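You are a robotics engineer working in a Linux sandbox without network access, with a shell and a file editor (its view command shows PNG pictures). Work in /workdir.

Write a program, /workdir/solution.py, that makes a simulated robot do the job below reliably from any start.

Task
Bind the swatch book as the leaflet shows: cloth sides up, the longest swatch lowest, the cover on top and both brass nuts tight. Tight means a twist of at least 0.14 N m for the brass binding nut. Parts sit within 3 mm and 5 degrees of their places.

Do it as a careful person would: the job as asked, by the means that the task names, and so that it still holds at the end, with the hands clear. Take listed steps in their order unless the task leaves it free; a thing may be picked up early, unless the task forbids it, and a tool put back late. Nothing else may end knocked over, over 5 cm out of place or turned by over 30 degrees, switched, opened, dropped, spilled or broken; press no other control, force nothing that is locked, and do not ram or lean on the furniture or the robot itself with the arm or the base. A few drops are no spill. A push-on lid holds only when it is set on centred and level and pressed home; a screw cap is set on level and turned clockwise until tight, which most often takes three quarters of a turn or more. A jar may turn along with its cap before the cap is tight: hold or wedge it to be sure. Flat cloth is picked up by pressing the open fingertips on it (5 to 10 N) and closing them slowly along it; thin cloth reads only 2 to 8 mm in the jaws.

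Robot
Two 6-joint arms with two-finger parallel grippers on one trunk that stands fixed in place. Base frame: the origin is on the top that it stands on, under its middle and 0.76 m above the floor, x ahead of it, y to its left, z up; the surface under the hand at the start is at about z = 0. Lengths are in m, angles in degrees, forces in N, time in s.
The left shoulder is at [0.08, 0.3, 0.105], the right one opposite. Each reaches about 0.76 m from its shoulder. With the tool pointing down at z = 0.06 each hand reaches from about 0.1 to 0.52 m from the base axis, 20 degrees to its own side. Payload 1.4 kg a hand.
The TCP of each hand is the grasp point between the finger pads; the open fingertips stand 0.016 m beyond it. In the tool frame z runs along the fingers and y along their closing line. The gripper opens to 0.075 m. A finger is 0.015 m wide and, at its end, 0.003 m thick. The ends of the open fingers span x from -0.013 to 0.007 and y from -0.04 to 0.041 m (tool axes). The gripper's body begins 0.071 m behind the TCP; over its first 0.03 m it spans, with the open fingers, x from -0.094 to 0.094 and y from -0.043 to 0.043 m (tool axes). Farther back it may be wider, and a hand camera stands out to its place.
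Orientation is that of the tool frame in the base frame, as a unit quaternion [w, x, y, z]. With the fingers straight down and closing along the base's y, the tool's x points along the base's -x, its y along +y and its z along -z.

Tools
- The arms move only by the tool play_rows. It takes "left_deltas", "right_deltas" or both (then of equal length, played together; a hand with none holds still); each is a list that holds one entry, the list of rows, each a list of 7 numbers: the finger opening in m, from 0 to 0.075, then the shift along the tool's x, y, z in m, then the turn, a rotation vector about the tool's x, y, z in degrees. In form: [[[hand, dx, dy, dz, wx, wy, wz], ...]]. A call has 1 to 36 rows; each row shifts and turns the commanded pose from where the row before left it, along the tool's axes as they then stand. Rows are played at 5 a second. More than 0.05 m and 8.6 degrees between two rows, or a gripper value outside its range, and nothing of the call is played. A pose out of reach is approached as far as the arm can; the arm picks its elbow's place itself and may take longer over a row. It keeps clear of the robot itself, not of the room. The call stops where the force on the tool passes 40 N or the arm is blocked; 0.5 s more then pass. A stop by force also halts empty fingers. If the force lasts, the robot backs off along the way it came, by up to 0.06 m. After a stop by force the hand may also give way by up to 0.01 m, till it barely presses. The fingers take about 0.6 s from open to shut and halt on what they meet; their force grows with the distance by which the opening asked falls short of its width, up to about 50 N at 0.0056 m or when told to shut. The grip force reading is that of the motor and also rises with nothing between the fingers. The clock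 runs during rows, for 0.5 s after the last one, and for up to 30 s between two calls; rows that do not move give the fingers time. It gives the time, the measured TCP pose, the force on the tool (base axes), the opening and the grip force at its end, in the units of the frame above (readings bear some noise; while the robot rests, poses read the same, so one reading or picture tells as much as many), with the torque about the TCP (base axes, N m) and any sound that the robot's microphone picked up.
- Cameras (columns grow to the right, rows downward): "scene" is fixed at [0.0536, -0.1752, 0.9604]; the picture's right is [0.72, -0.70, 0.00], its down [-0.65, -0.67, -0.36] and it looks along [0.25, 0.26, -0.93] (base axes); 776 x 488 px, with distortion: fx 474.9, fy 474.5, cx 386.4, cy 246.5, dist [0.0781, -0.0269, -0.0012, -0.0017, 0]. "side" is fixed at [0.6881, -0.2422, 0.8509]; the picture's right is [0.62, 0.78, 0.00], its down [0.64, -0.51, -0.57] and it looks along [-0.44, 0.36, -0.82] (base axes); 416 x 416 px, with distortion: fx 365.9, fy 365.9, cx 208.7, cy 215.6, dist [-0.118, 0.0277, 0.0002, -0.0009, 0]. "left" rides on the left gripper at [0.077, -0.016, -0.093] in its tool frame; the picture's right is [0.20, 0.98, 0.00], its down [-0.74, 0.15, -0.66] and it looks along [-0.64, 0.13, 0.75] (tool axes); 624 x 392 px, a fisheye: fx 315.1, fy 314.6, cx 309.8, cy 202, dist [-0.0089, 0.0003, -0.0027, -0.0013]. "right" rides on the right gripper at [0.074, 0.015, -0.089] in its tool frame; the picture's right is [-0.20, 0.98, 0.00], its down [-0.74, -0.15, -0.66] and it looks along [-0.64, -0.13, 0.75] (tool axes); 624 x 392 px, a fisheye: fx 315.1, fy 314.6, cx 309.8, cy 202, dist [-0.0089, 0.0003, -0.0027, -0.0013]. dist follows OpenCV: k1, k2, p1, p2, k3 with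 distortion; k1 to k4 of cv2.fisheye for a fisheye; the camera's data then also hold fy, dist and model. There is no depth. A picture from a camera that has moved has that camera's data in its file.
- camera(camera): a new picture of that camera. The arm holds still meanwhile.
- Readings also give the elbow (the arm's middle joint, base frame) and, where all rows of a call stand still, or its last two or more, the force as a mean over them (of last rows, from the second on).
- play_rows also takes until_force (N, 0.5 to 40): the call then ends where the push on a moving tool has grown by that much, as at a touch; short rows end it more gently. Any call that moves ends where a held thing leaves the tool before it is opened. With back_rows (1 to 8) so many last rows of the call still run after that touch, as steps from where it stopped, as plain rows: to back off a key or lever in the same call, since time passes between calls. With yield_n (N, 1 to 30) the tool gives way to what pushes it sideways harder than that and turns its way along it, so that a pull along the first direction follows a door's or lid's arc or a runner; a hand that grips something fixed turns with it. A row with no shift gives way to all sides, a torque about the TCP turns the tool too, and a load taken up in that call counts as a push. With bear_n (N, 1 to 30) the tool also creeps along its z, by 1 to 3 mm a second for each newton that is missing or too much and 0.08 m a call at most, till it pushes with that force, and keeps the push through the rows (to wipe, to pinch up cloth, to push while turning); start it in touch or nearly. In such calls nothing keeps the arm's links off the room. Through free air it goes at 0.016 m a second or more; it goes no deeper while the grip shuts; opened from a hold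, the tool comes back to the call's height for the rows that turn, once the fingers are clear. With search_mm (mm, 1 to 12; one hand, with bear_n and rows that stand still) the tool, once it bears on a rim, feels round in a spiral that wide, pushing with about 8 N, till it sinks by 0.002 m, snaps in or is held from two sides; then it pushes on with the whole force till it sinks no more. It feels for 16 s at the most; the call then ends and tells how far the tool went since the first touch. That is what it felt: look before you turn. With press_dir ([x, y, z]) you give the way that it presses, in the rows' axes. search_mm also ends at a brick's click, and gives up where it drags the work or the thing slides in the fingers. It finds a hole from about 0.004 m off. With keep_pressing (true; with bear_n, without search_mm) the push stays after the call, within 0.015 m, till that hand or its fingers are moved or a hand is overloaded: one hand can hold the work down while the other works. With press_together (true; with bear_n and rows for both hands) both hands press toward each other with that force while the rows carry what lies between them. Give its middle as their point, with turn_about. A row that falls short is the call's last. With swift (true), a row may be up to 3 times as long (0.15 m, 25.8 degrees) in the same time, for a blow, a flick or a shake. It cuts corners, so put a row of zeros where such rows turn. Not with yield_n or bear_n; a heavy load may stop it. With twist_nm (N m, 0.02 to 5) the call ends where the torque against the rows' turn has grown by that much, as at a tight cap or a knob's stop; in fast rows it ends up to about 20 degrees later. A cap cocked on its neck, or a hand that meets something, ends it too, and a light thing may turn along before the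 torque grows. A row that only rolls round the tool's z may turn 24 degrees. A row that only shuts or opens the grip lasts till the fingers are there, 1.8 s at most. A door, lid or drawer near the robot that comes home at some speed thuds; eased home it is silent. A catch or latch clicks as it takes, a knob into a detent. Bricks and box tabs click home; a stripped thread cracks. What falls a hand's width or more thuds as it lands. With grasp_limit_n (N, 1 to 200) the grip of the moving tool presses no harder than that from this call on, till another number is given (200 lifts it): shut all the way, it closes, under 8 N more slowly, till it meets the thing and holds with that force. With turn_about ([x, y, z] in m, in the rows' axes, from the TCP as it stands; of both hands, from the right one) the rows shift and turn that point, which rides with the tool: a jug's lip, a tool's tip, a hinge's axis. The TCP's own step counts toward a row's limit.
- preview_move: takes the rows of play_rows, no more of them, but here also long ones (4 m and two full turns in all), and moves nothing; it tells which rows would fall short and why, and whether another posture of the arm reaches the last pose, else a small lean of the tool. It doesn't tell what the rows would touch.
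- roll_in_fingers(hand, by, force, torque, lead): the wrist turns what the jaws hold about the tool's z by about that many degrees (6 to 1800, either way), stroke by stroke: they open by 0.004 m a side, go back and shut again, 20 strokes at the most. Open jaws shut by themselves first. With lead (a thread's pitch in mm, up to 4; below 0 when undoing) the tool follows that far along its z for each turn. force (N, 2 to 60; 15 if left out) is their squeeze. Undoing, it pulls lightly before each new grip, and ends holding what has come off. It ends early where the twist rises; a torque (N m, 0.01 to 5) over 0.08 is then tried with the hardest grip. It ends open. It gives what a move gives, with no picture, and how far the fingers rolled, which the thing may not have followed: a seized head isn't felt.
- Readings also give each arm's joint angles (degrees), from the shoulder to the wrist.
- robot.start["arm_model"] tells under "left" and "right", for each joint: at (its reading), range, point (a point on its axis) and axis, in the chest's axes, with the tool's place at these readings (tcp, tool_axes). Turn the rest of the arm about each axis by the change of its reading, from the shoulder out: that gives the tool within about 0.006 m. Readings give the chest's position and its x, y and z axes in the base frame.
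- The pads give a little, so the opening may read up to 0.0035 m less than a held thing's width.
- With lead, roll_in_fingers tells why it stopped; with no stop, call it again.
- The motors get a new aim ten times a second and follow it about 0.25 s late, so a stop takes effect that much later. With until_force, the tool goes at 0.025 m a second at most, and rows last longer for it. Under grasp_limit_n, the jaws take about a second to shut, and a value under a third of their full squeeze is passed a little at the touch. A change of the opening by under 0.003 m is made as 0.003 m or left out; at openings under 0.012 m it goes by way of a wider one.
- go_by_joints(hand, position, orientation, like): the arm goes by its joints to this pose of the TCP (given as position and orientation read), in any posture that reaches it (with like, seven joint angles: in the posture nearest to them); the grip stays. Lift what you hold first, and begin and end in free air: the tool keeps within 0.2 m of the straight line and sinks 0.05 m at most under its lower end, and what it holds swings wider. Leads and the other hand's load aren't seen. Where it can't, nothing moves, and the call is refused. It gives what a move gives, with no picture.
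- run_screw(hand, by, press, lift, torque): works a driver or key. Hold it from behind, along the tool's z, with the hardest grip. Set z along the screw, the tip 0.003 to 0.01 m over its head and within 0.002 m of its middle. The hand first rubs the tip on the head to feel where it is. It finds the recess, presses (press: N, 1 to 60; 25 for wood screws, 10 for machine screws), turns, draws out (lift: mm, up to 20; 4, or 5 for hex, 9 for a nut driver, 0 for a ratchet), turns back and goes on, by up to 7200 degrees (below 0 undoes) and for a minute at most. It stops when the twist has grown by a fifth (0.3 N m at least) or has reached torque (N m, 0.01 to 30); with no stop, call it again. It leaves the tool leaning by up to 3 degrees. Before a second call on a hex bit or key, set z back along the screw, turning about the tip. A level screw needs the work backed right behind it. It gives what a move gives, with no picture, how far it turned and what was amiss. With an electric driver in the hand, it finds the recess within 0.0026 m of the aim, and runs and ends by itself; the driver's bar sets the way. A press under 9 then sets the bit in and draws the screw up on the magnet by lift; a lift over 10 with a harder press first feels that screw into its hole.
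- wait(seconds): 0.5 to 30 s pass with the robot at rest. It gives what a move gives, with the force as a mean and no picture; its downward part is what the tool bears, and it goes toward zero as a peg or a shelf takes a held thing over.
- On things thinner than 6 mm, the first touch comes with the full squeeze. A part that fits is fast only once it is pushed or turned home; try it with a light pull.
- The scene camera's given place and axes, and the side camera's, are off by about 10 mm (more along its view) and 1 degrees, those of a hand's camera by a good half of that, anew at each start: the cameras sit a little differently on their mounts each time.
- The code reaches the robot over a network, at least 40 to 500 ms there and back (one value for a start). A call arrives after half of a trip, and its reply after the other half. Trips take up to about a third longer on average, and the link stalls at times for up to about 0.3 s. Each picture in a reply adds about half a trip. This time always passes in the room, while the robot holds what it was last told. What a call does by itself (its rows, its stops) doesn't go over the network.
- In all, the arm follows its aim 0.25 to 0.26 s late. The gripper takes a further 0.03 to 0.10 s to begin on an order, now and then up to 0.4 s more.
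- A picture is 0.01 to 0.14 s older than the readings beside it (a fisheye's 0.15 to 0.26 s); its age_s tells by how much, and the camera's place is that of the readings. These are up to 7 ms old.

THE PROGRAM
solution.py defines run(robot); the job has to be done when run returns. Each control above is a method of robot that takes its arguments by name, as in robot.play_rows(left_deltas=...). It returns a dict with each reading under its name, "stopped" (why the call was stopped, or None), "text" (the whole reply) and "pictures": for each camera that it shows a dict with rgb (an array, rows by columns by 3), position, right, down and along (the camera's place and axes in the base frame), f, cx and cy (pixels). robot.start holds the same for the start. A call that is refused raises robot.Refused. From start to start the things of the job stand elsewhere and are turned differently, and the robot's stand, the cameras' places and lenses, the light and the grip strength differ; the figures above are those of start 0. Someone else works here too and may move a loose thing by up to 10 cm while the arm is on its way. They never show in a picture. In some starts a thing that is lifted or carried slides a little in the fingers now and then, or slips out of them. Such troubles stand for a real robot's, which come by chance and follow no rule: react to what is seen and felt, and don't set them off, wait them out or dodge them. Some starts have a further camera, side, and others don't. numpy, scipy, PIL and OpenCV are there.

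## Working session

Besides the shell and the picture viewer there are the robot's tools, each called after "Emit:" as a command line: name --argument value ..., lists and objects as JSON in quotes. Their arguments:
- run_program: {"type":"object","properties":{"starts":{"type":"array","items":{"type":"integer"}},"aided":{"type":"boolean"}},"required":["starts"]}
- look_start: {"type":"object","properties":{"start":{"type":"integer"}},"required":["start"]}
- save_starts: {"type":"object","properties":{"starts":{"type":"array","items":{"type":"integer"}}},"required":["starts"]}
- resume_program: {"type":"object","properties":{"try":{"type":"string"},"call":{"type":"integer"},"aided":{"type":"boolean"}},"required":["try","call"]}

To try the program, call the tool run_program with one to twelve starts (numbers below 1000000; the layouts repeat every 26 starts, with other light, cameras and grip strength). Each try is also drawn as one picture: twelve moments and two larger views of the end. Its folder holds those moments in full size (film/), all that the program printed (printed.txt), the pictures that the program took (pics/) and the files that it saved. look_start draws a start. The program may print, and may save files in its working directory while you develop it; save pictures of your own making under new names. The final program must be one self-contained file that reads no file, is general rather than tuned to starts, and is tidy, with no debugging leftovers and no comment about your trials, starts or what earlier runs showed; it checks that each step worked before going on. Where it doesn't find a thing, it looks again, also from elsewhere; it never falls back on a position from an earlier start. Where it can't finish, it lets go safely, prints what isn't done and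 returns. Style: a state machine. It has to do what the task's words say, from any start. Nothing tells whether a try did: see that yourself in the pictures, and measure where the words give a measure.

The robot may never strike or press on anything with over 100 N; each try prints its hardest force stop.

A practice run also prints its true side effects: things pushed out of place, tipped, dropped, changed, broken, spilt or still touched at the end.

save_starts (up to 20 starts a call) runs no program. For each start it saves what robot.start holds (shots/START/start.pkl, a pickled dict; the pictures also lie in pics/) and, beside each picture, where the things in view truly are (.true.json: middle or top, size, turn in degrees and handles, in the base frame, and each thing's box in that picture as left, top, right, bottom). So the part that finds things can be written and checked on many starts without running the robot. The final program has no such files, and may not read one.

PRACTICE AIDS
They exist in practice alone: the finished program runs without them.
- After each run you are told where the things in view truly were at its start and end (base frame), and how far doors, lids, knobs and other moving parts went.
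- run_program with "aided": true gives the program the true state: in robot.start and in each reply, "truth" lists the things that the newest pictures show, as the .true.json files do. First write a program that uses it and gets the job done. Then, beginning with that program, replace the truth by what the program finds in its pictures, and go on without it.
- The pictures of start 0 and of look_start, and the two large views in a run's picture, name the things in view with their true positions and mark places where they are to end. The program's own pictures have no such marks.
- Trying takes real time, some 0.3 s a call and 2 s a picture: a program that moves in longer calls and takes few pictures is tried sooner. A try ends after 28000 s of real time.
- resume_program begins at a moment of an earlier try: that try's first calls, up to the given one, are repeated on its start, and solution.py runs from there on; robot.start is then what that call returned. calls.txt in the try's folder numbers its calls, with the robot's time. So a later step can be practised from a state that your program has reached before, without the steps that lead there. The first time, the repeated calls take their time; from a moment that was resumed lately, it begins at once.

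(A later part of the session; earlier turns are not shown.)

```bash
cd /workdir && sed -n 1,400p src/f_binder.py
```

```text
# --------------------------------------------------------------------------------------------
# The job, as a state machine: each state does one step, checks it and returns the next state
# --------------------------------------------------------------------------------------------

VIEWPOINTS = {"left": np.radians([(68, 8, 67, 85, 90, -25), (55, -10, 85, 85, 90, -40), (20, -20, 95, 85, 90, -70),
                                  (-12, -20, 95, 85, 90, -100), (-40, -15, 90, 85, 90, -110),
                                  (-5, -20, 95, 85, 90, -10), (15, -20, 95, 85, 90, 90)]),
              "right": np.radians([(-55, -10, 85, 85, 90, 40), (-25, -20, 95, 85, 90, -90),
                                   (-10, -20, 95, 85, 90, 80)])}
VIEWPOINT_CHANGE = np.radians((-8, 5, -5, 0, 0, 7))
NUDGES = np.array([(0, 0), (0, 0), (-2.5, 0), (2.5, 0), (0, -2.5), (0, 2.5), (0, -5), (0, 5)]) * MM
WIGGLE = np.vstack([arc((0, 0, -5.5 * MM), 2.5 * MM, 10)[:, :3], (0, 0, -6.5 * MM)])
MOST_SETBACKS, MOST_STEPS = 8, 150


class Binder:
    def __init__(self, robot):
        self.robot = robot
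        self.arms = {side: Arm(robot, side) for side in ("left", "right")}
        self.arm = self.arms["left"]
        self.todo = [Plate(layer) for layer in range(len(LENGTHS))] + [Nut(post) for post in (0, 1)]
        self.done = []
        self.spots, self.rests, self.failed = [], [], []
        self.posts_sight = self.plan = self.held = self.first_held = self.nut = None
        self.surveys = self.steps = self.setbacks = self.presses = self.turns = self.twists = 0
        self.at_book = False

    def run(self):
        state = self.prepare
        while self.todo and self.setbacks <= MOST_SETBACKS and self.steps <= MOST_STEPS:
            self.steps += 1
            try:
                state = state()
            except (Setback, self.robot.Refused) as trouble:
                print(f"Setback with {self.part.name}: {trouble}")
                self.setbacks += 1
                self.failed += [self.plan] if self.plan else []
                state = self.recover
        self.finish()

    @property
    def part(self):
        return self.todo[0]

    @property
    def layers(self):
        return min(len(self.done), len(LENGTHS))

    def book(self, arm=None):
        """Where the book is, as this arm knows it: it has some play in the jig, so its posts tell best."""
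        jig = (arm or self.arm).jig
        if self.posts_sight is None:
            return jig
        seer, joints, tips = self.posts_sight
        return jig @ levelled(inverse(seer.jig) @ seer.eye_at(joints) @ tips, 0)

    # Looking

    def other(self, arm):
        return next(other for other in self.arms.values() if other is not arm)

    def use(self, arm):
        """Make this the working arm, with the other one out of the way."""
        self.other(arm).park()
        self.arm = arm

    def pictures_all_round(self):
        change = VIEWPOINT_CHANGE * (0, 1, -1)[self.surveys % 3]
        self.surveys += 1
        for side, postures in VIEWPOINTS.items():
            self.use(self.arms[side])
            yield from map(self.arm.look_from, postures + change)
        self.arm.park()
        for camera in {"scene", "side"} & set(self.robot.start["pictures"]):
            yield Picture(self.robot.camera(camera=camera)["pictures"][camera])

    def is_bound(self, spot, eye):
        """Whether a sight is that of the book itself."""
        if spot.length == 0:
            places = [self.book() @ part.seat for part in self.done[len(LENGTHS):]]
        elif spot.distance < NEAR and spot.mismatch(self.part) < 4 * MM:
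            return apart(spot.frame, self.book()) < 5 * MM
        elif abs(np.sin(yaw_of(spot.frame) - yaw_of(self.book()))) < 0.2:
            places = [self.book() @ shift(x, 0, stack_top(self.layers)) for x in np.arange(-0.03, 0.13, 0.01)]
        else:
            places = []
        ray = (spot.frame - eye)[:3, 3] / spot.distance
        return any(np.linalg.norm(np.cross(ray, (place - eye)[:3, 3])) < 8 * MM + 0.025 * spot.distance
                   and (spot.distance > NEAR or spot.frame[2, 3] < place[2, 3] + 20 * MM) for place in places)

    def notice(self, picture, finders, height=0.012):
        """Note the loose parts in a picture, after a setback also on the book; nearer sights overrule farther ones."""
        seen, heights = [], [height] + [stack_top(self.layers) + self.part.height] * (self.setbacks > 0)
        for spot in chain(*(find(picture, height) for find, height in product(finders, heights))):
            if spot.frame[0, 3] > LEAFLET_FOOT + 0.035 or self.is_bound(spot, picture.eye):
                continue
            same = [old for old in self.spots if (old.length == 0) == (spot.length == 0)
                    and apart(old.frame, spot.frame) < 0.015 + 0.04 * max(old.distance, spot.distance)]
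            if not any(old in seen or (np.isnan(old.length), old.distance) < (np.isnan(spot.length), spot.distance)
                       for old in same):
                self.spots = [old for old in self.spots if old not in same] + [spot]
                seen.append(spot)
        return seen

    def forget(self, frame):
        self.spots = [spot for spot in self.spots
                      if apart(spot.frame, frame) > 0.03 or (spot.length == 0) != (self.part.length == 0)]

    def see_book(self, picture, parts, lenient=False):
        """Calibrate on the jig, then measure the posts of the book that bears these parts; tell whether they show."""
        arm, camera, layers = self.arm, inverse(picture.eye), min(len(parts), len(LENGTHS))
        hiding = [] if self.held is None else [carry(inverse(arm.mount) @ self.held, self.part.body)]
        bound = [carry(camera @ self.book() @ part.seat, part.body) for part in parts]
        doubt = spread(DEG, DEG, 4 * MM, 3 * MM)
        fit = picture.fit(jig_outline, camera @ arm.jig, doubt, 6, picture.without(*hiding, *bound))
        if fit.share() > 0.65 and fit.count() > 30:
            arm.learn(picture, fit)
        outline = partial(posts_outline, layers, range(len(parts) - layers, len(HOLES)))
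        guess, mask = inverse(picture.eye) @ self.book(), picture.without(*hiding, *bound[layers:])
        starts = guess, picture.best_shift(outline, guess, LEVEL, 4 * MM, 0.5 * MM, mask)
        fit = picture.best_fit(outline, guess, spread(0.1 * DEG, DEG, 2 * MM, 0.2 * MM), 3, starts, mask)
        posts = [f"post {post}" for post in self.part.posts]
        least_share, counted = (0.5, max) if lenient else (0.65, min)
        shows = fit.share(*posts) > least_share and counted(map(fit.count, posts)) > 14
        if shows:
            self.posts_sight = arm, picture.joints, fit.in_camera @ shift(z=POST_TOP)
        return shows

    def measure_held(self, picture):
        """Measure how the part lies in the fingers, for it may have slid or swung; tell whether it shows."""
        arm, part = self.arm, self.part
        mask = picture.clear if isinstance(part, Plate) else picture.lens
        guess, pads = inverse(arm.mount) @ self.held, inverse(self.held) @ PADS
        lever = adjoint(pads)
        doubt = lever @ np.diag(np.square([1.5 * DEG, 20 * DEG, 1.5 * DEG, 15 * MM, 1.5 * MM, 15 * MM])) @ lever.T
        swung = [guess @ pads @ turn(y=swing * DEG) @ inverse(pads) for swing in (0, -7, 7, -15, 15, -25, 25)]
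        starts = [picture.best_shift(part.outline, start, pads[:3, [0, 2]].T, 12 * MM, MM, mask) for start in swung]
        fit = max((picture.fit(part.outline, guess, doubt, 4, mask, start) for start in [guess] + starts),
                  key=lambda fit: fit.score * (1 - 0.45 * angle_between(fit.in_camera, guess)))
        if part.shows(fit):
            expected = inverse(arm.mount) @ self.first_held
            slide = np.linalg.norm((fit.in_camera - expected)[:3, 3])
            mostly_down = spread(1, 1, 0.5 * MM + 0.1 * slide, 0.5 * MM + slide)
            self.held = arm.mount @ fit.drawn_to(expected, mostly_down, part.size_doubt)
        return part.shows(fit)

    def see_held(self):
        picture = self.arm.look()
        if not (self.is_holding() and self.measure_held(picture)):
            raise Setback("it is not in the fingers as it should be")
        return picture

    def see_nut(self, height_doubt):
        """Measure the nut on its post; tell whether it is there."""
        picture, part = self.arm.look(), self.part
        to_go = max(0.0, THREAD_TURNS - self.turns) * THREAD_PITCH
        expected = inverse(picture.eye) @ self.book() @ part.seat @ shift(z=to_go)
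        starts = [expected @ shift(z=height) for height in np.arange(-4, 9, 2) * MM]
        starts += [picture.best_shift(part.outline, start, LEVEL, 6 * MM, MM, picture.lens) for start in starts[::2]]
        doubt = spread(DEG, 0.1 * DEG, 2 * MM, 2 * MM)
        fits = [picture.fit(part.outline, start, doubt, 5, picture.lens) for start in starts]
        fit = max(fits, key=attrgetter("score"))
        nut = picture.eye @ fit.drawn_to(expected, spread(1, 1, 1.2 * MM, height_doubt), part.size_doubt)
        self.nut = levelled(nut, nut[2, 3])
        return part.shows(fit) and apart(nut, self.book() @ part.seat) < 8 * MM

    def is_holding(self):
        return self.arm.jaws == 0 and abs(self.arm.opening - self.part.width) < 5 * MM

    # Planning

    def room(self, apart_from=None):
        """The room between what is known to stand on the bench, save the part at this frame."""
        points = [carry(self.arm.jig @ shift(JIG_MIDDLE), patch((-0.125, 0.125), 0.043)), *self.rests,
                  patch((-0.06, 0.06), 0.06), patch((LEAFLET_FOOT + 0.01, LEAFLET_FOOT + 0.02), 0.6)]
        points += [arm.points[0] + patch((-0.06, 0.04), 0.1) for arm in self.arms.values()]
        points += [spot.footprint() for spot in self.spots
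                   if apart_from is None or apart(spot.frame, apart_from) > 10 * MM]
        return Room(np.vstack(points))

    def is_clear(self, arm, *goals):
        """Whether the robot itself, with the other arm parked, lets the hand go to these poses and a little beyond."""
        other, outward = self.other(arm), arm.outward(goals[-1])
        beyond = shift(*4 * MM * unit(outward) * np.sign(np.linalg.norm(outward) - 0.25))
        away = [] if other.is_parked else other.sketch(other.FOLDED, other.parked)
        there = arm.sketch(*(arm.posture(beyond @ goal)[0] for goal in goals), short_rows=18)
        rows = {f"{other.side}_deltas": [away + [[other.jaws] + [0] * 6] * len(there)],
                f"{arm.side}_deltas": [[[arm.jaws] + [0] * 6] * len(away) + there]}
        return "would meet" not in self.robot.preview_move(**rows)["text"]

    def entry(self, arm, held, margin):
        """Where the part is when it just touches the tips of its posts; None if the arm cannot work there."""
        part = self.part
        seat = self.book(arm) @ part.seat
        off_middle = abs(inverse(held)[0, 3] - part.middle)
        if not arm.jig_sights or tilt_of(held @ DOWNWARD) > 26 * DEG or off_middle > 22 * MM:
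            return None
        if isinstance(part, Nut) and len(sweep(arm, seat, inverse(part.turning_grip))) < 20:
            return None
        for yaw in sweep(arm, seat, held)[:-8] if isinstance(part, Nut) else [yaw_of(seat)]:
            entry = flat(*seat[:2, 3], POST_TOP + part.height, yaw)
            stations = levelled(entry, seat[2, 3]), shift(z=0.03) @ entry
            if arm.reaches(*(station @ inverse(held) for station in stations), margin=margin):
                return entry
        return None

    def plans(self, frame, room, kept=None):
        """All ways to take the part from this place, the best first. A cost of 1 is a degree of lean."""
        plans = []
        for (turned, grip, cost), arm in product(self.part.grips(frame, room), self.arms.values()):
            plan = Plan(arm, turned, grip)
            cost += 2.5 * arm.overreach(plan.tool) / MM + 0.25 * stretch(arm, plan.tool) / MM
            cost += 3 * (arm is not self.arm) + 30 * (kept is not None and not plan.is_like(kept))
            cost += 55 * max(0, sum(map(plan.is_like, self.failed)) - 1)
            plans += [(cost + 0.25 * stretch(arm, arm.jig @ self.part.seat @ grip) / MM, plan),
                      (cost + 50, replace(plan, direct=False))]
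        return [plan for _, plan in sorted(plans, key=itemgetter(0))]

    def works(self, plan):
        arm, tool = plan.arm, plan.tool
        stations = view_of(arm, self.part, plan.frame, plan.grip), shift(z=0.035) @ tool, tool, shift(z=0.045) @ tool
        return (arm.reaches(*stations) and not (plan.direct and self.entry(arm, inverse(plan.grip), 4 * DEG) is None)
                and self.is_clear(arm, *stations))

    def free_places(self, room):
        """Where the part could lie on the bench, first with much room, near the jig and in line with it."""
        part, jig, places = self.part, self.arm.jig, []
        middles = np.array(list(product(np.arange(0.12, 0.47, 0.015), np.arange(-0.1, 0.4, 0.02), [0])))
        for yaw in np.arange(-165, 181, 15) * DEG:
            turned = flat(0, 0, part.height, yaw_of(jig) + yaw) @ shift(-part.middle)
            rooms = np.minimum(room.around(middles[:, None] + carry(turned, part.footprint)), 35 * MM)
            costs = 0.05 * np.linalg.norm(middles - jig[:3, 3], axis=1) + 0.005 * abs(yaw) - rooms
            places += [(costs[index], shift(*middles[index]) @ turned) for index in np.flatnonzero(rooms > 10 * MM)]
        return [place for _, place in sorted(places, key=itemgetter(0))]

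    def stopovers(self, arm, held, handy):
        """The free places where this arm can set the part down; from handy ones the next grip can bind it."""
        room = self.room()
        for place in self.free_places(room):
            stations = shift(z=0.08) @ place @ inverse(held), place @ inverse(held)
            if not arm.overreach(stations[1]) and arm.reaches(*stations):
                onward = [plan for plan in self.plans(place, room) if plan.direct][:20]
                if (not handy or any(map(self.works, onward))) and self.is_clear(arm, *stations):
                    yield place

    def plan_for(self, frame, kept=None):
        """The best plan that works; at a pinch, one that only gets the part to another place."""
        detours = []
        for plan in self.plans(frame, self.room(frame), kept):
            if (plan.direct or not any(map(plan.is_like, detours))) and self.works(plan):
                if plan.direct or next(self.stopovers(plan.arm, inverse(plan.grip), True), None) is not None:
                    return plan
                detours.append(plan)
        if not detours:
            self.forget(frame)
            raise Setback("no arm can take it from where it lies")
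        return detours[0]

    # States: getting ready

    def prepare(self):
        for arm in self.arms.values():
            if not arm.learn_mount(arm.picture_from(self.robot.start["pictures"][arm.side])):
                arm.swing(arm.FOLDED)
                arm.learn_mount(arm.look())
        return self.locate_jig

    def locate_jig(self):
        left, right = self.arms.values()
        for picture in chain([Picture(self.robot.start["pictures"]["scene"])], self.pictures_all_round()):
            if fit := find_jig(picture):
                self.calibrate_on_jig(left, levelled(picture.eye @ fit.in_camera, 0))
                if left.jig_sights:
                    self.calibrate_on_jig(right, left.jig)
                    return self.survey
        raise Setback("the jig is not to be seen")

    def calibrate_on_jig(self, arm, guess):
        """Look at the jig from three sides."""
        self.use(arm)
        if not arm.jig_sights:
            arm.first_jig = guess
        for yaw in (0, 35, -35, 180, 145, 215):
            middle = arm.jig @ flat(JIG_MIDDLE, 0, 0, yaw * DEG) @ DOWNWARD
            views = [lifted(middle @ turn(y=pitch * DEG) @ shift(0.08, 0, -0.11)) for pitch in (0, -12, -24, 12)]
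            postures = [arm.posture(view) for view in views if arm.jig_sights < 3 and arm.reaches(view)]
            if postures:
                picture = arm.look_from(max(postures, key=lambda posture: min(posture[1], 8 * DEG))[0])
                if fit := find_jig(picture):
                    arm.learn(picture, fit)

    def survey(self):
        """Look all round: at first for the whole kit, later only for the part that is missing."""
        self.spots = [replace(spot, distance=FAR) for spot in self.spots if self.setbacks <= MOST_SETBACKS / 2]
        from_scratch = not self.spots
        for picture in self.pictures_all_round():
            self.notice(picture, (find_plates, find_nuts))
            found = any(spot.mismatch(self.part) < 6 * MM for spot in self.spots)
            if found and (not from_scratch or sum(np.isfinite(spot.length) for spot in self.spots) >= len(self.todo)):
                break
        if all(spot.mismatch(self.part) == np.inf for spot in self.spots):
            raise Setback("it is not to be seen")
        return self.choose

    # States: fetching a part

    def doubt(self, spot):
        """How little a sight looks like the part; from afar, the jig's corners can pass for a plate."""
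        on_jig = np.all(np.abs(inverse(self.arm.jig @ shift(JIG_MIDDLE)) @ spot.frame)[:2, 3] < (0.11, 0.045))
        return spot.mismatch(self.part) + 0.01 * spot.distance + 8 * MM * (on_jig and spot.distance > NEAR)

    def choose(self):
        spot = min(self.spots, key=self.doubt, default=None)
        if spot is None or spot.mismatch(self.part) == np.inf:
            return self.survey
        height_tells = spot.distance < NEAR or spot.frame[2, 3] > 0.045
        self.plan = self.plan_for(spot.frame if height_tells else levelled(spot.frame, self.part.levels[-1]))
        return self.approach

    def recognise(self, plan):
        """A near picture and a sight of the part in it, from the usual place or else from higher up and aside."""
        part, arm = self.part, plan.arm
        usual = view_of(arm, part, plan.frame, plan.grip)
        others = [usual @ shift(x, y, -0.03) for x, y in product((0.015, -0.015), (0.025, -0.025))]
        for view in [usual] + sorted(filter(arm.reaches, others), key=arm.overreach)[:1]:
            arm.swing_to(view)
            picture = arm.look()
            self.forget(plan.frame)
            seen = self.notice(picture, [part.find], max(0.012, plan.frame[2, 3] - 0.004))
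            if alike := [spot for spot in seen if spot.mismatch(part) < 6 * MM]:
                return picture, min(alike, key=lambda spot: apart(spot.frame, plan.frame))
        raise Setback("it is not where it was seen")

    def approach(self):
        """Look at the part from close by: it may be another one, or have been moved."""
        part, plan = self.part, self.plan
        self.use(plan.arm)
        plan.arm.jaws = part.gap
        picture, spot = self.recognise(plan)
        if apart(spot.frame, plan.frame) > 0.04:
            return self.choose
        spot.frame = self.measure(picture, spot.frame, ROUGHLY)
        if isinstance(part, Nut) and apart(spot.frame, self.book() @ part.seat) < NUT_RADIUS:
            self.forget(spot.frame)
            self.at_book = True
            raise Setback("it is on its post already")
        self.plan = self.plan_for(spot.frame, plan)
        return self.grasp if self.plan.is_like(plan) else self.approach

    def measure(self, picture, frame, doubt):
        """The part's pose from a near picture; one that lies level also calibrates the arm."""
        part, guess = self.part, inverse(picture.eye) @ frame
        starts = guess, picture.best_shift(part.outline, guess, LEVEL, 8 * MM, MM)
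        fit = picture.best_fit(part.outline, guess, doubt, 5, starts)
        if not part.shows(fit):
            raise Setback("it is no longer under the hand")
        frame = picture.eye @ fit.in_camera
        level = min(part.levels, key=lambda level: abs(level - frame[2, 3]))
        if self.arm.jig_sights and abs(level - frame[2, 3]) < part.level_doubt and tilt_of(frame) < 7 * DEG:
            if isinstance(part, Plate):
                self.arm.learn(picture, fit, level)
            expected = inverse(picture.eye) @ levelled(frame, level)
            frame = picture.eye @ fit.drawn_to(expected, spread(1, 1, 1, MM), part.size_doubt)
            if abs(level - frame[2, 3]) < 3 * MM and (isinstance(part, Nut) or tilt_of(frame) < 3 * DEG):
                frame = levelled(frame, (level + frame[2, 3]) / 2)
        return frame

    def grasp(self):
        arm, part, plan = self.arm, self.part, self.plan
        above, close = (arm.posture(shift(z=height) @ plan.tool)[0] for height in (0.035, 0.018))
        arm.travel(arm.curve(arm.joints, above) + [close], 2)
        frame = self.measure(arm.look(), plan.frame, spread(DEG, DEG, 4 * MM, 2 * MM))
        arm.glide(shift(z=0.012) @ frame @ plan.grip, frame @ plan.grip, step=4 * MM)
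        arm.settle(frame @ plan.grip, 1.2 * MM, 2)
        self.forget(frame)
        arm.set_jaws(0.0, grasp_limit_n=part.squeeze)
        if not self.is_holding():
            raise Setback("the fingers did not close on it")
        self.held = self.first_held = centred(inverse(arm.tool) @ frame)
        if isinstance(part, Plate) and frame[2, 3] > REST_TOP:
            self.rests.append(carry(frame @ shift(part.middle), patch((-0.04, 0.04), 0.042)))
        arm.glide(shift(z=0.01) @ arm.tool, lifted(arm.tool), step=0.015)
        return self.line_up if plan.direct else self.set_down

    def set_down(self):
        """Put the part on a free place of the bench, or else back where it lay, to be taken anew."""
        arm, part = self.arm, self.part
        self.at_book = False
        self.measure_held(arm.look())
        held = upright(self.held, 22 * DEG)
        place = next(chain(self.stopovers(arm, held, True), self.stopovers(arm, held, False), [self.plan.frame]))
        arm.swing_to(shift(z=0.075) @ place @ inverse(held))
        self.measure_held(arm.look())
        self.lower_and_let_go(place, place[2, 3] - part.height)
        arm.rise(0.02)
        self.notice(arm.look(), [part.find])
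        if all(spot.mismatch(part) > 6 * MM or apart(spot.frame, place) > 0.03 for spot in self.spots):
            self.spots.append(Spot(part.length, place, 0.2))
        return self.choose
```

```bash
cd /workdir && sed -n '401,$p' src/f_binder.py
```

```text
    def lower_and_let_go(self, place, floor):
        """Lower the part onto its place, or as near as the fingertips allow above this height."""
        arm = self.arm
        tool = place @ inverse(upright(self.held, 26 * DEG))
        tool = shift(z=max(0.0, floor - fingertip_height(tool))) @ tool
        arm.glide(blend(tool, arm.tool, 0.25), step=6 * MM, hold=0)
        arm.glide(tool, step=3 * MM)
        arm.set_jaws(self.part.width + 12 * MM)
        self.held = None

    # States: binding it

    def line_up(self):
        """Carry the part to beside its posts, where the camera sees past it, and measure both."""
        arm, part = self.arm, self.part
        picture = self.see_held()
        entry = self.over_posts((0, 0)) @ self.held
        mask = picture.without(carry(inverse(arm.mount) @ self.held, part.body))
        around = np.array([(-5, 0), (5, 0), (0, -5), (0, 5)]) * MM
        posts = np.array([(HOLES[post] + x, y, POST_TOP - depth)
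                          for post, (x, y), depth in product(part.posts, around, (10 * MM, 0))])

        def worth(offset):
            eye = beside(offset) @ arm.mount
            in_view = picture.sample(mask, picture.project(carry(inverse(eye) @ self.book(), posts)), cv2.INTER_NEAREST)
            slant = apart(eye, entry) / (eye[2, 3] - POST_TOP)
            return in_view.mean() - 3 * np.hypot(*offset) - 0.2 * slant

        def beside(offset, height=22 * MM):
            return entry @ shift(*offset, height) @ inverse(self.held)

        def way_in(offset):
            """In line with the way on to the posts, so that the joints' play is the same in both places."""
            return beside(1.3 * offset, 36 * MM), beside(offset, 29 * MM), beside(offset)

        offsets = map(np.array, product(np.arange(-0.075, 0.031, 0.015), np.arange(-0.08, 0.081, 0.01)))
        ways = (way for way in map(way_in, sorted(offsets, key=worth, reverse=True)) if arm.reaches(*way))
        for looks, (first, *rest) in enumerate(islice(ways, 0, 9, 4)):
            arm.swing_to(first)
            self.at_book = True
            arm.glide(*rest, step=8 * MM, hold=2)
            if self.see_book(self.see_held(), self.done, lenient=looks > 0):
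                return self.thread
        raise Setback("its posts are not to be seen")

    def over_posts(self, nudge):
        """The tool's pose at which the part, nudged sideways, just touches the tips of its posts."""
        entry = self.entry(self.arm, self.held, 1.5 * DEG)
        if entry is None:
            raise Setback("it has slid too far in the fingers")
        return entry @ shift(*nudge) @ inverse(self.held)

    def is_threaded(self):
        self.see_held()
        part, frame = self.part, self.arm.tool @ self.held
        bores = carry(frame, [(x, 0, -part.height) for x in part.bores])
        return bores[:, 2].max() < POST_TOP - part.sink and apart(frame, self.book() @ part.seat) < 5 * MM

    def thread(self):
        """Lower the part over the tips of its posts, wiggling it if need be, until they have entered it."""
        arm = self.arm
        for nudge in NUDGES:
            tool = self.over_posts(nudge)
            arm.glide(shift(z=20 * MM) @ tool, shift(z=10 * MM) @ tool, shift(z=4 * MM) @ tool, step=8 * MM)
            self.see_book(self.see_held(), self.done)
            tool = self.over_posts(nudge)
            arm.settle(shift(z=3 * MM) @ tool)
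            for points in ([WIGGLE[-1]], WIGGLE):
                arm.glide(*(shift(*point) @ tool for point in points), step=1.7 * MM, hold=2)
                if self.is_threaded():
                    return self.lay_down if isinstance(self.part, Plate) else self.start_nut
            arm.glide(shift(z=12 * MM) @ arm.tool, step=4 * MM)
        raise Setback("it does not go onto the posts")

    def lay_down(self):
        self.lower_and_let_go(self.book() @ self.part.seat, stack_top(self.layers) + 0.5 * MM)
        return self.inspect

    def view_book(self, grip):
        """Draw the open hand back from the book and take a picture of the part's place."""
        arm, part = self.arm, self.part
        arm.jaws = part.gap
        view = view_of(arm, part, self.book() @ part.seat, grip)
        arm.glide(shift(z=max(0.0, view[2, 3] - arm.tool[2, 3])) @ arm.tool, view, hold=2)
        return arm.look()

    def lies_flat(self, picture):
        """Whether the plate shows at its place, with its cloth ending where it should; a press adds to the proof."""
        part, guess = self.part, inverse(picture.eye) @ self.book() @ self.part.seat
        starts = [guess] + [picture.best_shift(part.outline, guess @ turn(z=yaw * DEG), LEVEL, 1.5 * MM, 0.5 * MM)
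                            for yaw in (0, -1.5, 1.5)]
        fit = picture.best_fit(part.outline, guess, spread(0.3 * DEG, 1.2 * DEG, 0.8 * MM, 0.4 * MM), 3, starts)
        error = inverse(guess) @ fit.in_camera
        rise = np.abs(carry(error, part.body) - part.body)[:, 2].max()
        length = Face(picture, fit.in_camera).cloth_end(19, 24) - SPINE
        return (np.hypot(*error[:2, 3]) < 3 * MM and rise < 2.5 * MM and fit.share("near", "far") > 0.4
                and abs(length - part.length) < (2.6 + 0.7 * self.presses) * MM
                and fit.share("hole 0", "hole 1") > 0.35 - 0.1 * self.presses)

    def inspect(self):
        part = self.part
        picture = self.view_book(self.plan.grip)
        self.see_book(picture, self.done + [part])
        if self.lies_flat(picture):
            return self.tick_off()
        loose = self.notice(picture, [find_plates], stack_top(self.layers) + 5 * MM)
        if self.presses >= 2 or any(spot.mismatch(part) < 6 * MM for spot in loose):
            self.at_book = False
            raise Setback("it is not in its place")
        return self.press

    def press(self):
        """Push a plate that hangs on the posts down, with a fingertip on either side of them."""
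        arm = self.arm
        self.presses += 1
        tool = self.book() @ self.part.seat @ shift(-self.part.middle, 0, 0) @ self.plan.grip
        tool = shift(z=self.part.seat[2, 3] + MM - fingertip_height(tool)) @ tool
        arm.jaws = 32 * MM
        arm.glide(shift(z=POST_TOP - self.part.seat[2, 3] + 15 * MM) @ tool)
        arm.follow(arm.straight(tool, step=4 * MM), until_force=12)
        arm.glide(shift(z=POST_TOP - self.part.seat[2, 3] + 15 * MM) @ tool)
        return self.inspect

    def tick_off(self):
        self.done.append(self.todo.pop(0))
        self.steps = self.setbacks = self.presses = self.turns = self.twists = 0
        self.at_book, self.plan, self.failed = False, None, []
        return self.choose

    # States: screwing a nut on

    def turn_nut(self, step, **options):
        """Shut the fingers on the nut and turn it clockwise as far as the wrist goes."""
        arm, held = self.arm, inverse(self.arm.tool) @ self.nut
        held[1, 3] = 0
        yaws = sweep(arm, self.nut, held)
        room = wrapped(yaw_of(self.nut) - yaws.mean()) + np.ptp(yaws) / 2 if len(yaws) else 0
        if room < 20 * DEG:
            raise Setback("the arm cannot turn it")
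        angles = np.linspace(0, room, int(np.ceil(room / step)) + 1)[1:]
        tools = [self.nut @ flat(0, 0, -0.5 * MM - THREAD_PITCH * angle / (2 * np.pi), -angle) @ inverse(held)
                 for angle in angles]
        arm.jaws, roll = 0.0, arm.joints[-1]
        arm.follow(arm.straight(*tools, angle=step + DEG), 1, **options)
        self.turns += abs(arm.joints[-1] - roll) / (2 * np.pi)
        self.nut = arm.tool @ held
        if not self.is_holding():
            raise Setback("the fingers did not close on it")

    def start_nut(self):
        nut, self.held, self.turns = self.arm.tool @ self.held, None, 0
        self.nut = levelled(nut, nut[2, 3])
        self.turn_nut(8 * DEG, grasp_limit_n=30)
        return self.wind_back

    def wind_back(self):
        """Let go of the nut and turn the wrist back round it."""
        arm, part = self.arm, self.part
        if arm.stopped:
            arm.let_go(part.turning_gap)
        nut = levelled(self.nut, max(self.nut[2, 3], part.seat[2, 3]))
        grip, yaws = part.turning_grip, part.stroke(arm, nut)
        first = yaws.mean() + wrapped(yaw_of(arm.tool @ inverse(grip)) - yaws.mean())
        steps = np.linspace(first, yaws[0], int(abs(yaws[0] - first) / (18 * DEG)) + 2)
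        path = arm.straight(*(flat(*nut[:3, 3], yaw) @ grip for yaw in steps), angle=19 * DEG)
        arm.jaws = part.turning_gap
        if not arm.follow(path, 2, swift=True):
            raise Setback("the open fingers were stopped beside it")
        arm.retrim(path[-1])
        if not self.see_nut(1.2 * MM):
            raise Setback("it is not on its post")
        self.nut = flat(*self.nut[:3, 3], yaw_of(arm.tool @ inverse(grip)))
        return self.run_down if self.turns < THREAD_TURNS - 1 else self.tighten

    def run_down(self):
        """A quick stroke, with a grip so light that it slips rather than forces the thread."""
        self.turn_nut(16 * DEG, grasp_limit_n=self.part.light_squeeze, swift=True)
        return self.wind_back

    def tighten(self):
        """Slow strokes with a firm grip, until two in a row have ended because the twist rose enough."""
        arm, part = self.arm, self.part
        if self.turns > 2.5 * THREAD_TURNS:
            self.turns = THREAD_TURNS - 2
            raise Setback("it does not get tight")
        twist_nm = part.ample_twist if self.turns < 1.6 * THREAD_TURNS else part.least_twist
        self.turn_nut(6 * DEG, grasp_limit_n=part.squeeze, twist_nm=twist_nm)
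        self.twists = self.twists + 1 if "torque" in (arm.reply["stopped"] or "") else 0
        return self.check_nut if self.twists >= 2 else self.wind_back

    def check_nut(self):
        """A tight nut must also be down on the cover."""
        arm, part = self.arm, self.part
        arm.let_go(part.turning_gap)
        if not self.see_nut(10 * MM) or self.nut[2, 3] > part.seat[2, 3] + 3.5 * MM:
            raise Setback("it is stiff, but not down on the cover")
        arm.rise()
        return self.tick_off()

    def revisit_nut(self):
        """Look whether the nut has stayed on its post, and if so bring the fingers round it again."""
        arm, part = self.arm, self.part
        grip, yaws = part.turning_grip, part.stroke(arm, self.book() @ part.seat)
        arm.jaws = part.turning_gap
        for yaw in yaws[0], yaws[len(yaws) // 2]:
            arm.swing_to(shift(z=0.04) @ flat(*(self.book() @ part.seat)[:3, 3], yaw) @ grip)
            if self.see_nut(10 * MM):
                tool = flat(*self.nut[:3, 3], yaw) @ grip
                arm.glide(shift(z=0.015) @ tool, tool, step=5 * MM)
                return self.wind_back
        self.at_book = False
        return self.recover

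    # States: ending

    def recover(self):
        """Get the hand free, and find out where the part is now."""
        arm = self.arm
        if self.held is not None and self.is_holding():
            arm.rise()
            return self.set_down
        self.held = None
        arm.let_go(self.part.gap)
        arm.rise()
        if self.arms["right"].first_jig is None:
            return self.locate_jig
        if self.at_book:
            return self.inspect if isinstance(self.part, Plate) else self.revisit_nut
        self.notice(arm.look(), [self.part.find])
        return self.choose

    def finish(self):
        """Put down what the hand still holds, get both hands clear, and tell how far the job is."""
        arm, steps = self.arm, []
        if self.todo:
            steps += [arm.rise, self.set_down] if self.held is not None and self.is_holding() else []
            steps += [partial(arm.let_go, self.part.gap), arm.rise]
        for step in steps + [arm.park, self.other(arm).park]:
            try:
                step()
            except (Setback, self.robot.Refused) as trouble:
                print(f"While clearing the hands: {trouble}")
        print("Not done: " + ", ".join(part.name for part in self.todo) if self.todo else "The book is bound.")


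def run(robot):
    Binder(robot).run()
```

```bash
cd /workdir && cat dev/dbg.py | head -40 && echo ------- && cat dev/log.py | head -120 && cat build.sh
```

```text
import pickle, time, sys, os
np.set_printoptions(precision=2, suppress=True, linewidth=200)
LOG = sys.stdout if os.environ.get('REPLAY') else open('log.txt', 'w', buffering=1)
def say(*a): print(*a, file=LOG)
def show(T): v = untwist(T); return f"[{v[3]*1e3:.1f} {v[4]*1e3:.1f} {v[5]*1e3:.1f} | {np.degrees(v[0]):.1f} {np.degrees(v[1]):.1f} {np.degrees(v[2]):.1f}]"
def where(T): return f"({T[0,3]*1e3:.1f} {T[1,3]*1e3:.1f} {T[2,3]*1e3:.1f} yaw {np.degrees(yaw_of(T)):.1f} tilt {np.degrees(T[0,2]):.1f} {np.degrees(T[1,2]):.1f})"
def shares(f): return ' '.join(f"{k}:{f.matched[k]}/{f.visible[k]}" for k in f.matched)
def overlay(name, picture, *items, k=2):
    im = cv2.resize(picture.data['rgb'][..., ::-1], None, fx=k, fy=k, interpolation=cv2.INTER_CUBIC)
    for (outline, T), col in zip(items, ((0,255,0),(255,0,255),(255,255,0),(0,0,255))*9):
        X = np.vstack(list(outline(inverse(T)[:3,3]).values()))[:, :3]
        for u in picture.project(carry(T, X)):
            x, y = ((u+.5)*k-.5).round().astype(int); im[max(y,0):max(y+2,0), max(x,0):max(x+2,0)] = col
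    cv2.imwrite(name+'.jpg', im)
def extra(r):
    return [x for x in r['text'].split('\n') if not any(x.startswith(k) for k in ('t:','left_','right_','chest','taken','left joints','right joints'))]
def true_of(robot, key, camera='left'):
    r = robot.camera(camera=camera); return [(x['centre'], x['yaw'], x['tilt']) for x in r.get('truth', []) if key in x['name']]
-------


# ---- dev logging
import copy, os
STATES = 'prepare locate_jig survey choose approach grasp set_down line_up thread lay_down inspect press start_nut wind_back run_down tighten check_nut revisit_nut recover finish'.split()
RECORD = None
MOST_SETBACKS = 5
class Proxy:
    def __init__(s, robot, n=0): s.r, s.n, s.start, s.Refused, s.t, s.truth, s.pics, s._p = robot, n, robot.start, robot.Refused, 0, [], 0, 0
    def __getattr__(s, name):
        def call(**k):
            s.n += 1; r = getattr(s.r, name)(**k); s.t = r.get('t', s.t)
            if RECORD: pickle.dump((s.n, name, {a: b for a, b in k.items() if 'deltas' not in a}, {**r, 'pictures': {c: {**p, 'rgb': None} for c, p in r.get('pictures', {}).items()}}), RECORD); RECORD.flush()
            if name == 'camera': s.truth = r.get('truth', [])
            elif name == 'preview_move': s.previews = getattr(s, '_p', 0) + 1; s._p = s.previews
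            elif r['stopped'] or [x for x in extra(r) if x.strip()]: say('    !', s.n, name, {a: b for a, b in k.items() if 'deltas' not in a}, ' / '.join(extra(r))[:300])
            return r
        return call
def checkpoint(B, name):
    robot = B.robot; B.robot = None
    for a in B.arms.values(): a.robot = None; a.reply = {k: v for k, v in a.reply.items() if k not in ('pictures', 'arm_model')}
    os.makedirs('cp', exist_ok=True); pickle.dump((name, B), open(f'cp/{robot.n}.pkl', 'wb'))
    B.robot = robot
    for a in B.arms.values(): a.robot = robot
def wrap(cls, name, before=None, after=None):
    if not hasattr(cls, name): return
    f = getattr(cls, name)
    def g(self, *a, **k):
        if before: before(self, *a)
        try: r = f(self, *a, **k)
        except Setback as e:
            if name in STATES and after is None and before is not clear: say('  SETBACK', e)
            raise
        if after: after(self, r, *a)
        return r
    g.__name__ = name; setattr(cls, name, g)
def enter(name):
    def before(B):
        say(f"{B.robot.t:6.1f} #{B.robot.n} {name} [{len(B.done)}] {B.arm.side}")
        if not os.environ.get('REPLAY'): checkpoint(B, name)
    return before
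for n in STATES: wrap(Binder, n, enter(n))
def truly(B):
    out = []
    for x in B.robot.truth:
        if B.todo and (B.part.length and abs(x['size'][0] - B.part.length) < .002 and 'swatch' in x['name'] or not B.part.length and 'binding nut' in x['name']):
            out.append(f"TRUE({x['centre'][0]*1e3:.0f} {x['centre'][1]*1e3:.0f} {x['centre'][2]*1e3:.0f} yaw {x['yaw']:.0f} tilt {x['tilt']})")
    return ' '.join(out)
def mid(B, T): return where(T @ shift(B.part.middle, 0, -B.part.height / 2))
LAST = {}
wrap(Picture, 'fit', None, lambda p, r, *a: LAST.setdefault('fits', []).append(r) if len(LAST.get('fits', [])) < 500 else None)
def clear(*a): LAST['fits'] = []
def best(): return max(LAST['fits'], key=lambda f: f.score)
wrap(Binder, 'notice', None, lambda B, r, *a: say('    seen', ' '.join(f"{s.length*1e3:.0f}@({s.frame[0,3]*1e3:.0f},{s.frame[1,3]*1e3:.0f},{s.frame[2,3]*1e3:.0f},{np.degrees(yaw_of(s.frame)):.0f})" for s in r)))
wrap(Binder, 'plan_for', None, lambda B, r, *a: say('    plan', r.arm.side, where(r.frame), 'SR'[int(r.grip[0,0] > 0)], round(np.degrees(np.arcsin(-r.grip[2,0]))), '' if r.direct else 'via stopover', f'over {r.arm.overreach(r.tool)*1e3:.0f}'))
wrap(Binder, 'measure', clear, lambda B, r, *a: say('    measure', mid(B, r), shares(best()), truly(B)))
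wrap(Binder, 'measure_held', clear, lambda B, r, p: say('    held', '' if r else 'NOT SEEN', show(B.plan.grip @ B.held @ shift(B.part.middle) @ shift(-B.part.middle)), 'at', show(inverse(B.book() @ B.part.seat) @ B.arm.tool @ B.held), shares(best()), f"op {B.arm.opening*1e3:.1f}", truly(B)))
wrap(Binder, 'see_book', clear, lambda B, r, *a: say('    book', where(B.arm.jig), 'back', show(inverse(B.arm.jig) @ B.book()), '|', shares(max(LAST['fits'][-2:], key=lambda f: f.score)), truly_back(B)))
def truly_back(B): return ' '.join(f"BACK({x['centre'][0]*1e3:.0f} {x['centre'][1]*1e3:.0f} yaw {x['yaw']:.0f})" for x in B.robot.truth if 'book back' in x['name'])
wrap(Arm, 'settle', None, lambda A, r, goal, *a: say('    settled', show(inverse(goal) @ A.tool), 'trim', np.degrees(A.trim)))
_tick = Binder.tick_off
def tick(B):
    say('    DONE', B.part.name); return _tick(B)
Binder.tick_off = tick
wrap(Binder, 'lies_flat', clear, lambda B, r, p: say('    flat', r, shares(best()), show(inverse(B.book() @ B.part.seat) @ p.eye @ best().in_camera), truly(B)))
def turned(B, r, *a):
    A = B.arm; say('    turned', A.stopped, f'{B.turns:.2f}', where(inverse(B.book() @ B.part.seat) @ B.nut), f'j6 {np.degrees(A.joints[5]):.0f}', 'F', A.force, 'M', A.reply[f'{A.side}_wrist_torque'], f'op {A.opening*1e3:.1f}', A.reply[f'{A.side}_grip_force'])
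wrap(Binder, 'turn_nut', None, turned)
wrap(Binder, 'see_nut', clear, lambda B, r, *a: say('    nut', r, where(inverse(B.book() @ B.part.seat) @ B.nut), 'in hand', (inverse(B.arm.tool) @ B.nut)[:3, 3] * 1e3, shares(best()), truly(B)))
import types
_m = sys.modules['sol'] = types.ModuleType('sol')
for _n in 'Binder Arm Plate Nut Plan Spot Fit Picture plate_outline cover_outline'.split():
    globals()[_n].__module__ = 'sol'; setattr(_m, _n, globals()[_n])
RESUME = None
def run(robot):
    global RECORD
    if not os.environ.get('REPLAY'):
        RECORD = open('replies.pkl', 'wb'); pickle.dump((0, 'start', {}, robot.start), RECORD)
    if RESUME:
        name, B = pickle.load(open(RESUME, 'rb')); B.robot = Proxy(robot, int(os.path.basename(RESUME)[:-4]))
        for a in B.arms.values(): a.robot = B.robot
        B.prepare = getattr(B, name)
        _cp = checkpoint
        def first():
            del B.prepare; return getattr(B, name)
        B.prepare = first
    else: B = Binder(Proxy(robot))
    B.run(); say('END', B.robot.t, B.robot.n, 'previews', B.robot._p, 'todo', len(B.todo))
#!/bin/bash
cd /workdir; cat src/*.py > dev/lib.py; cat dev/lib.py "$@" > solution.py; python3 -m py_compile solution.py && wc -l solution.py
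```

```bash
cd /workdir && sed -i '/^MOST_SETBACKS = 5$/d' dev/log.py && ./build.sh dev/dbg.py dev/log.py && rm -rf /tmp/src_028 && cp -r src /tmp/src_028 && df -h /workdir | tail -1
```

```text
1838 solution.py
/dev/vda        252G  8.8G   73G  11% /
```

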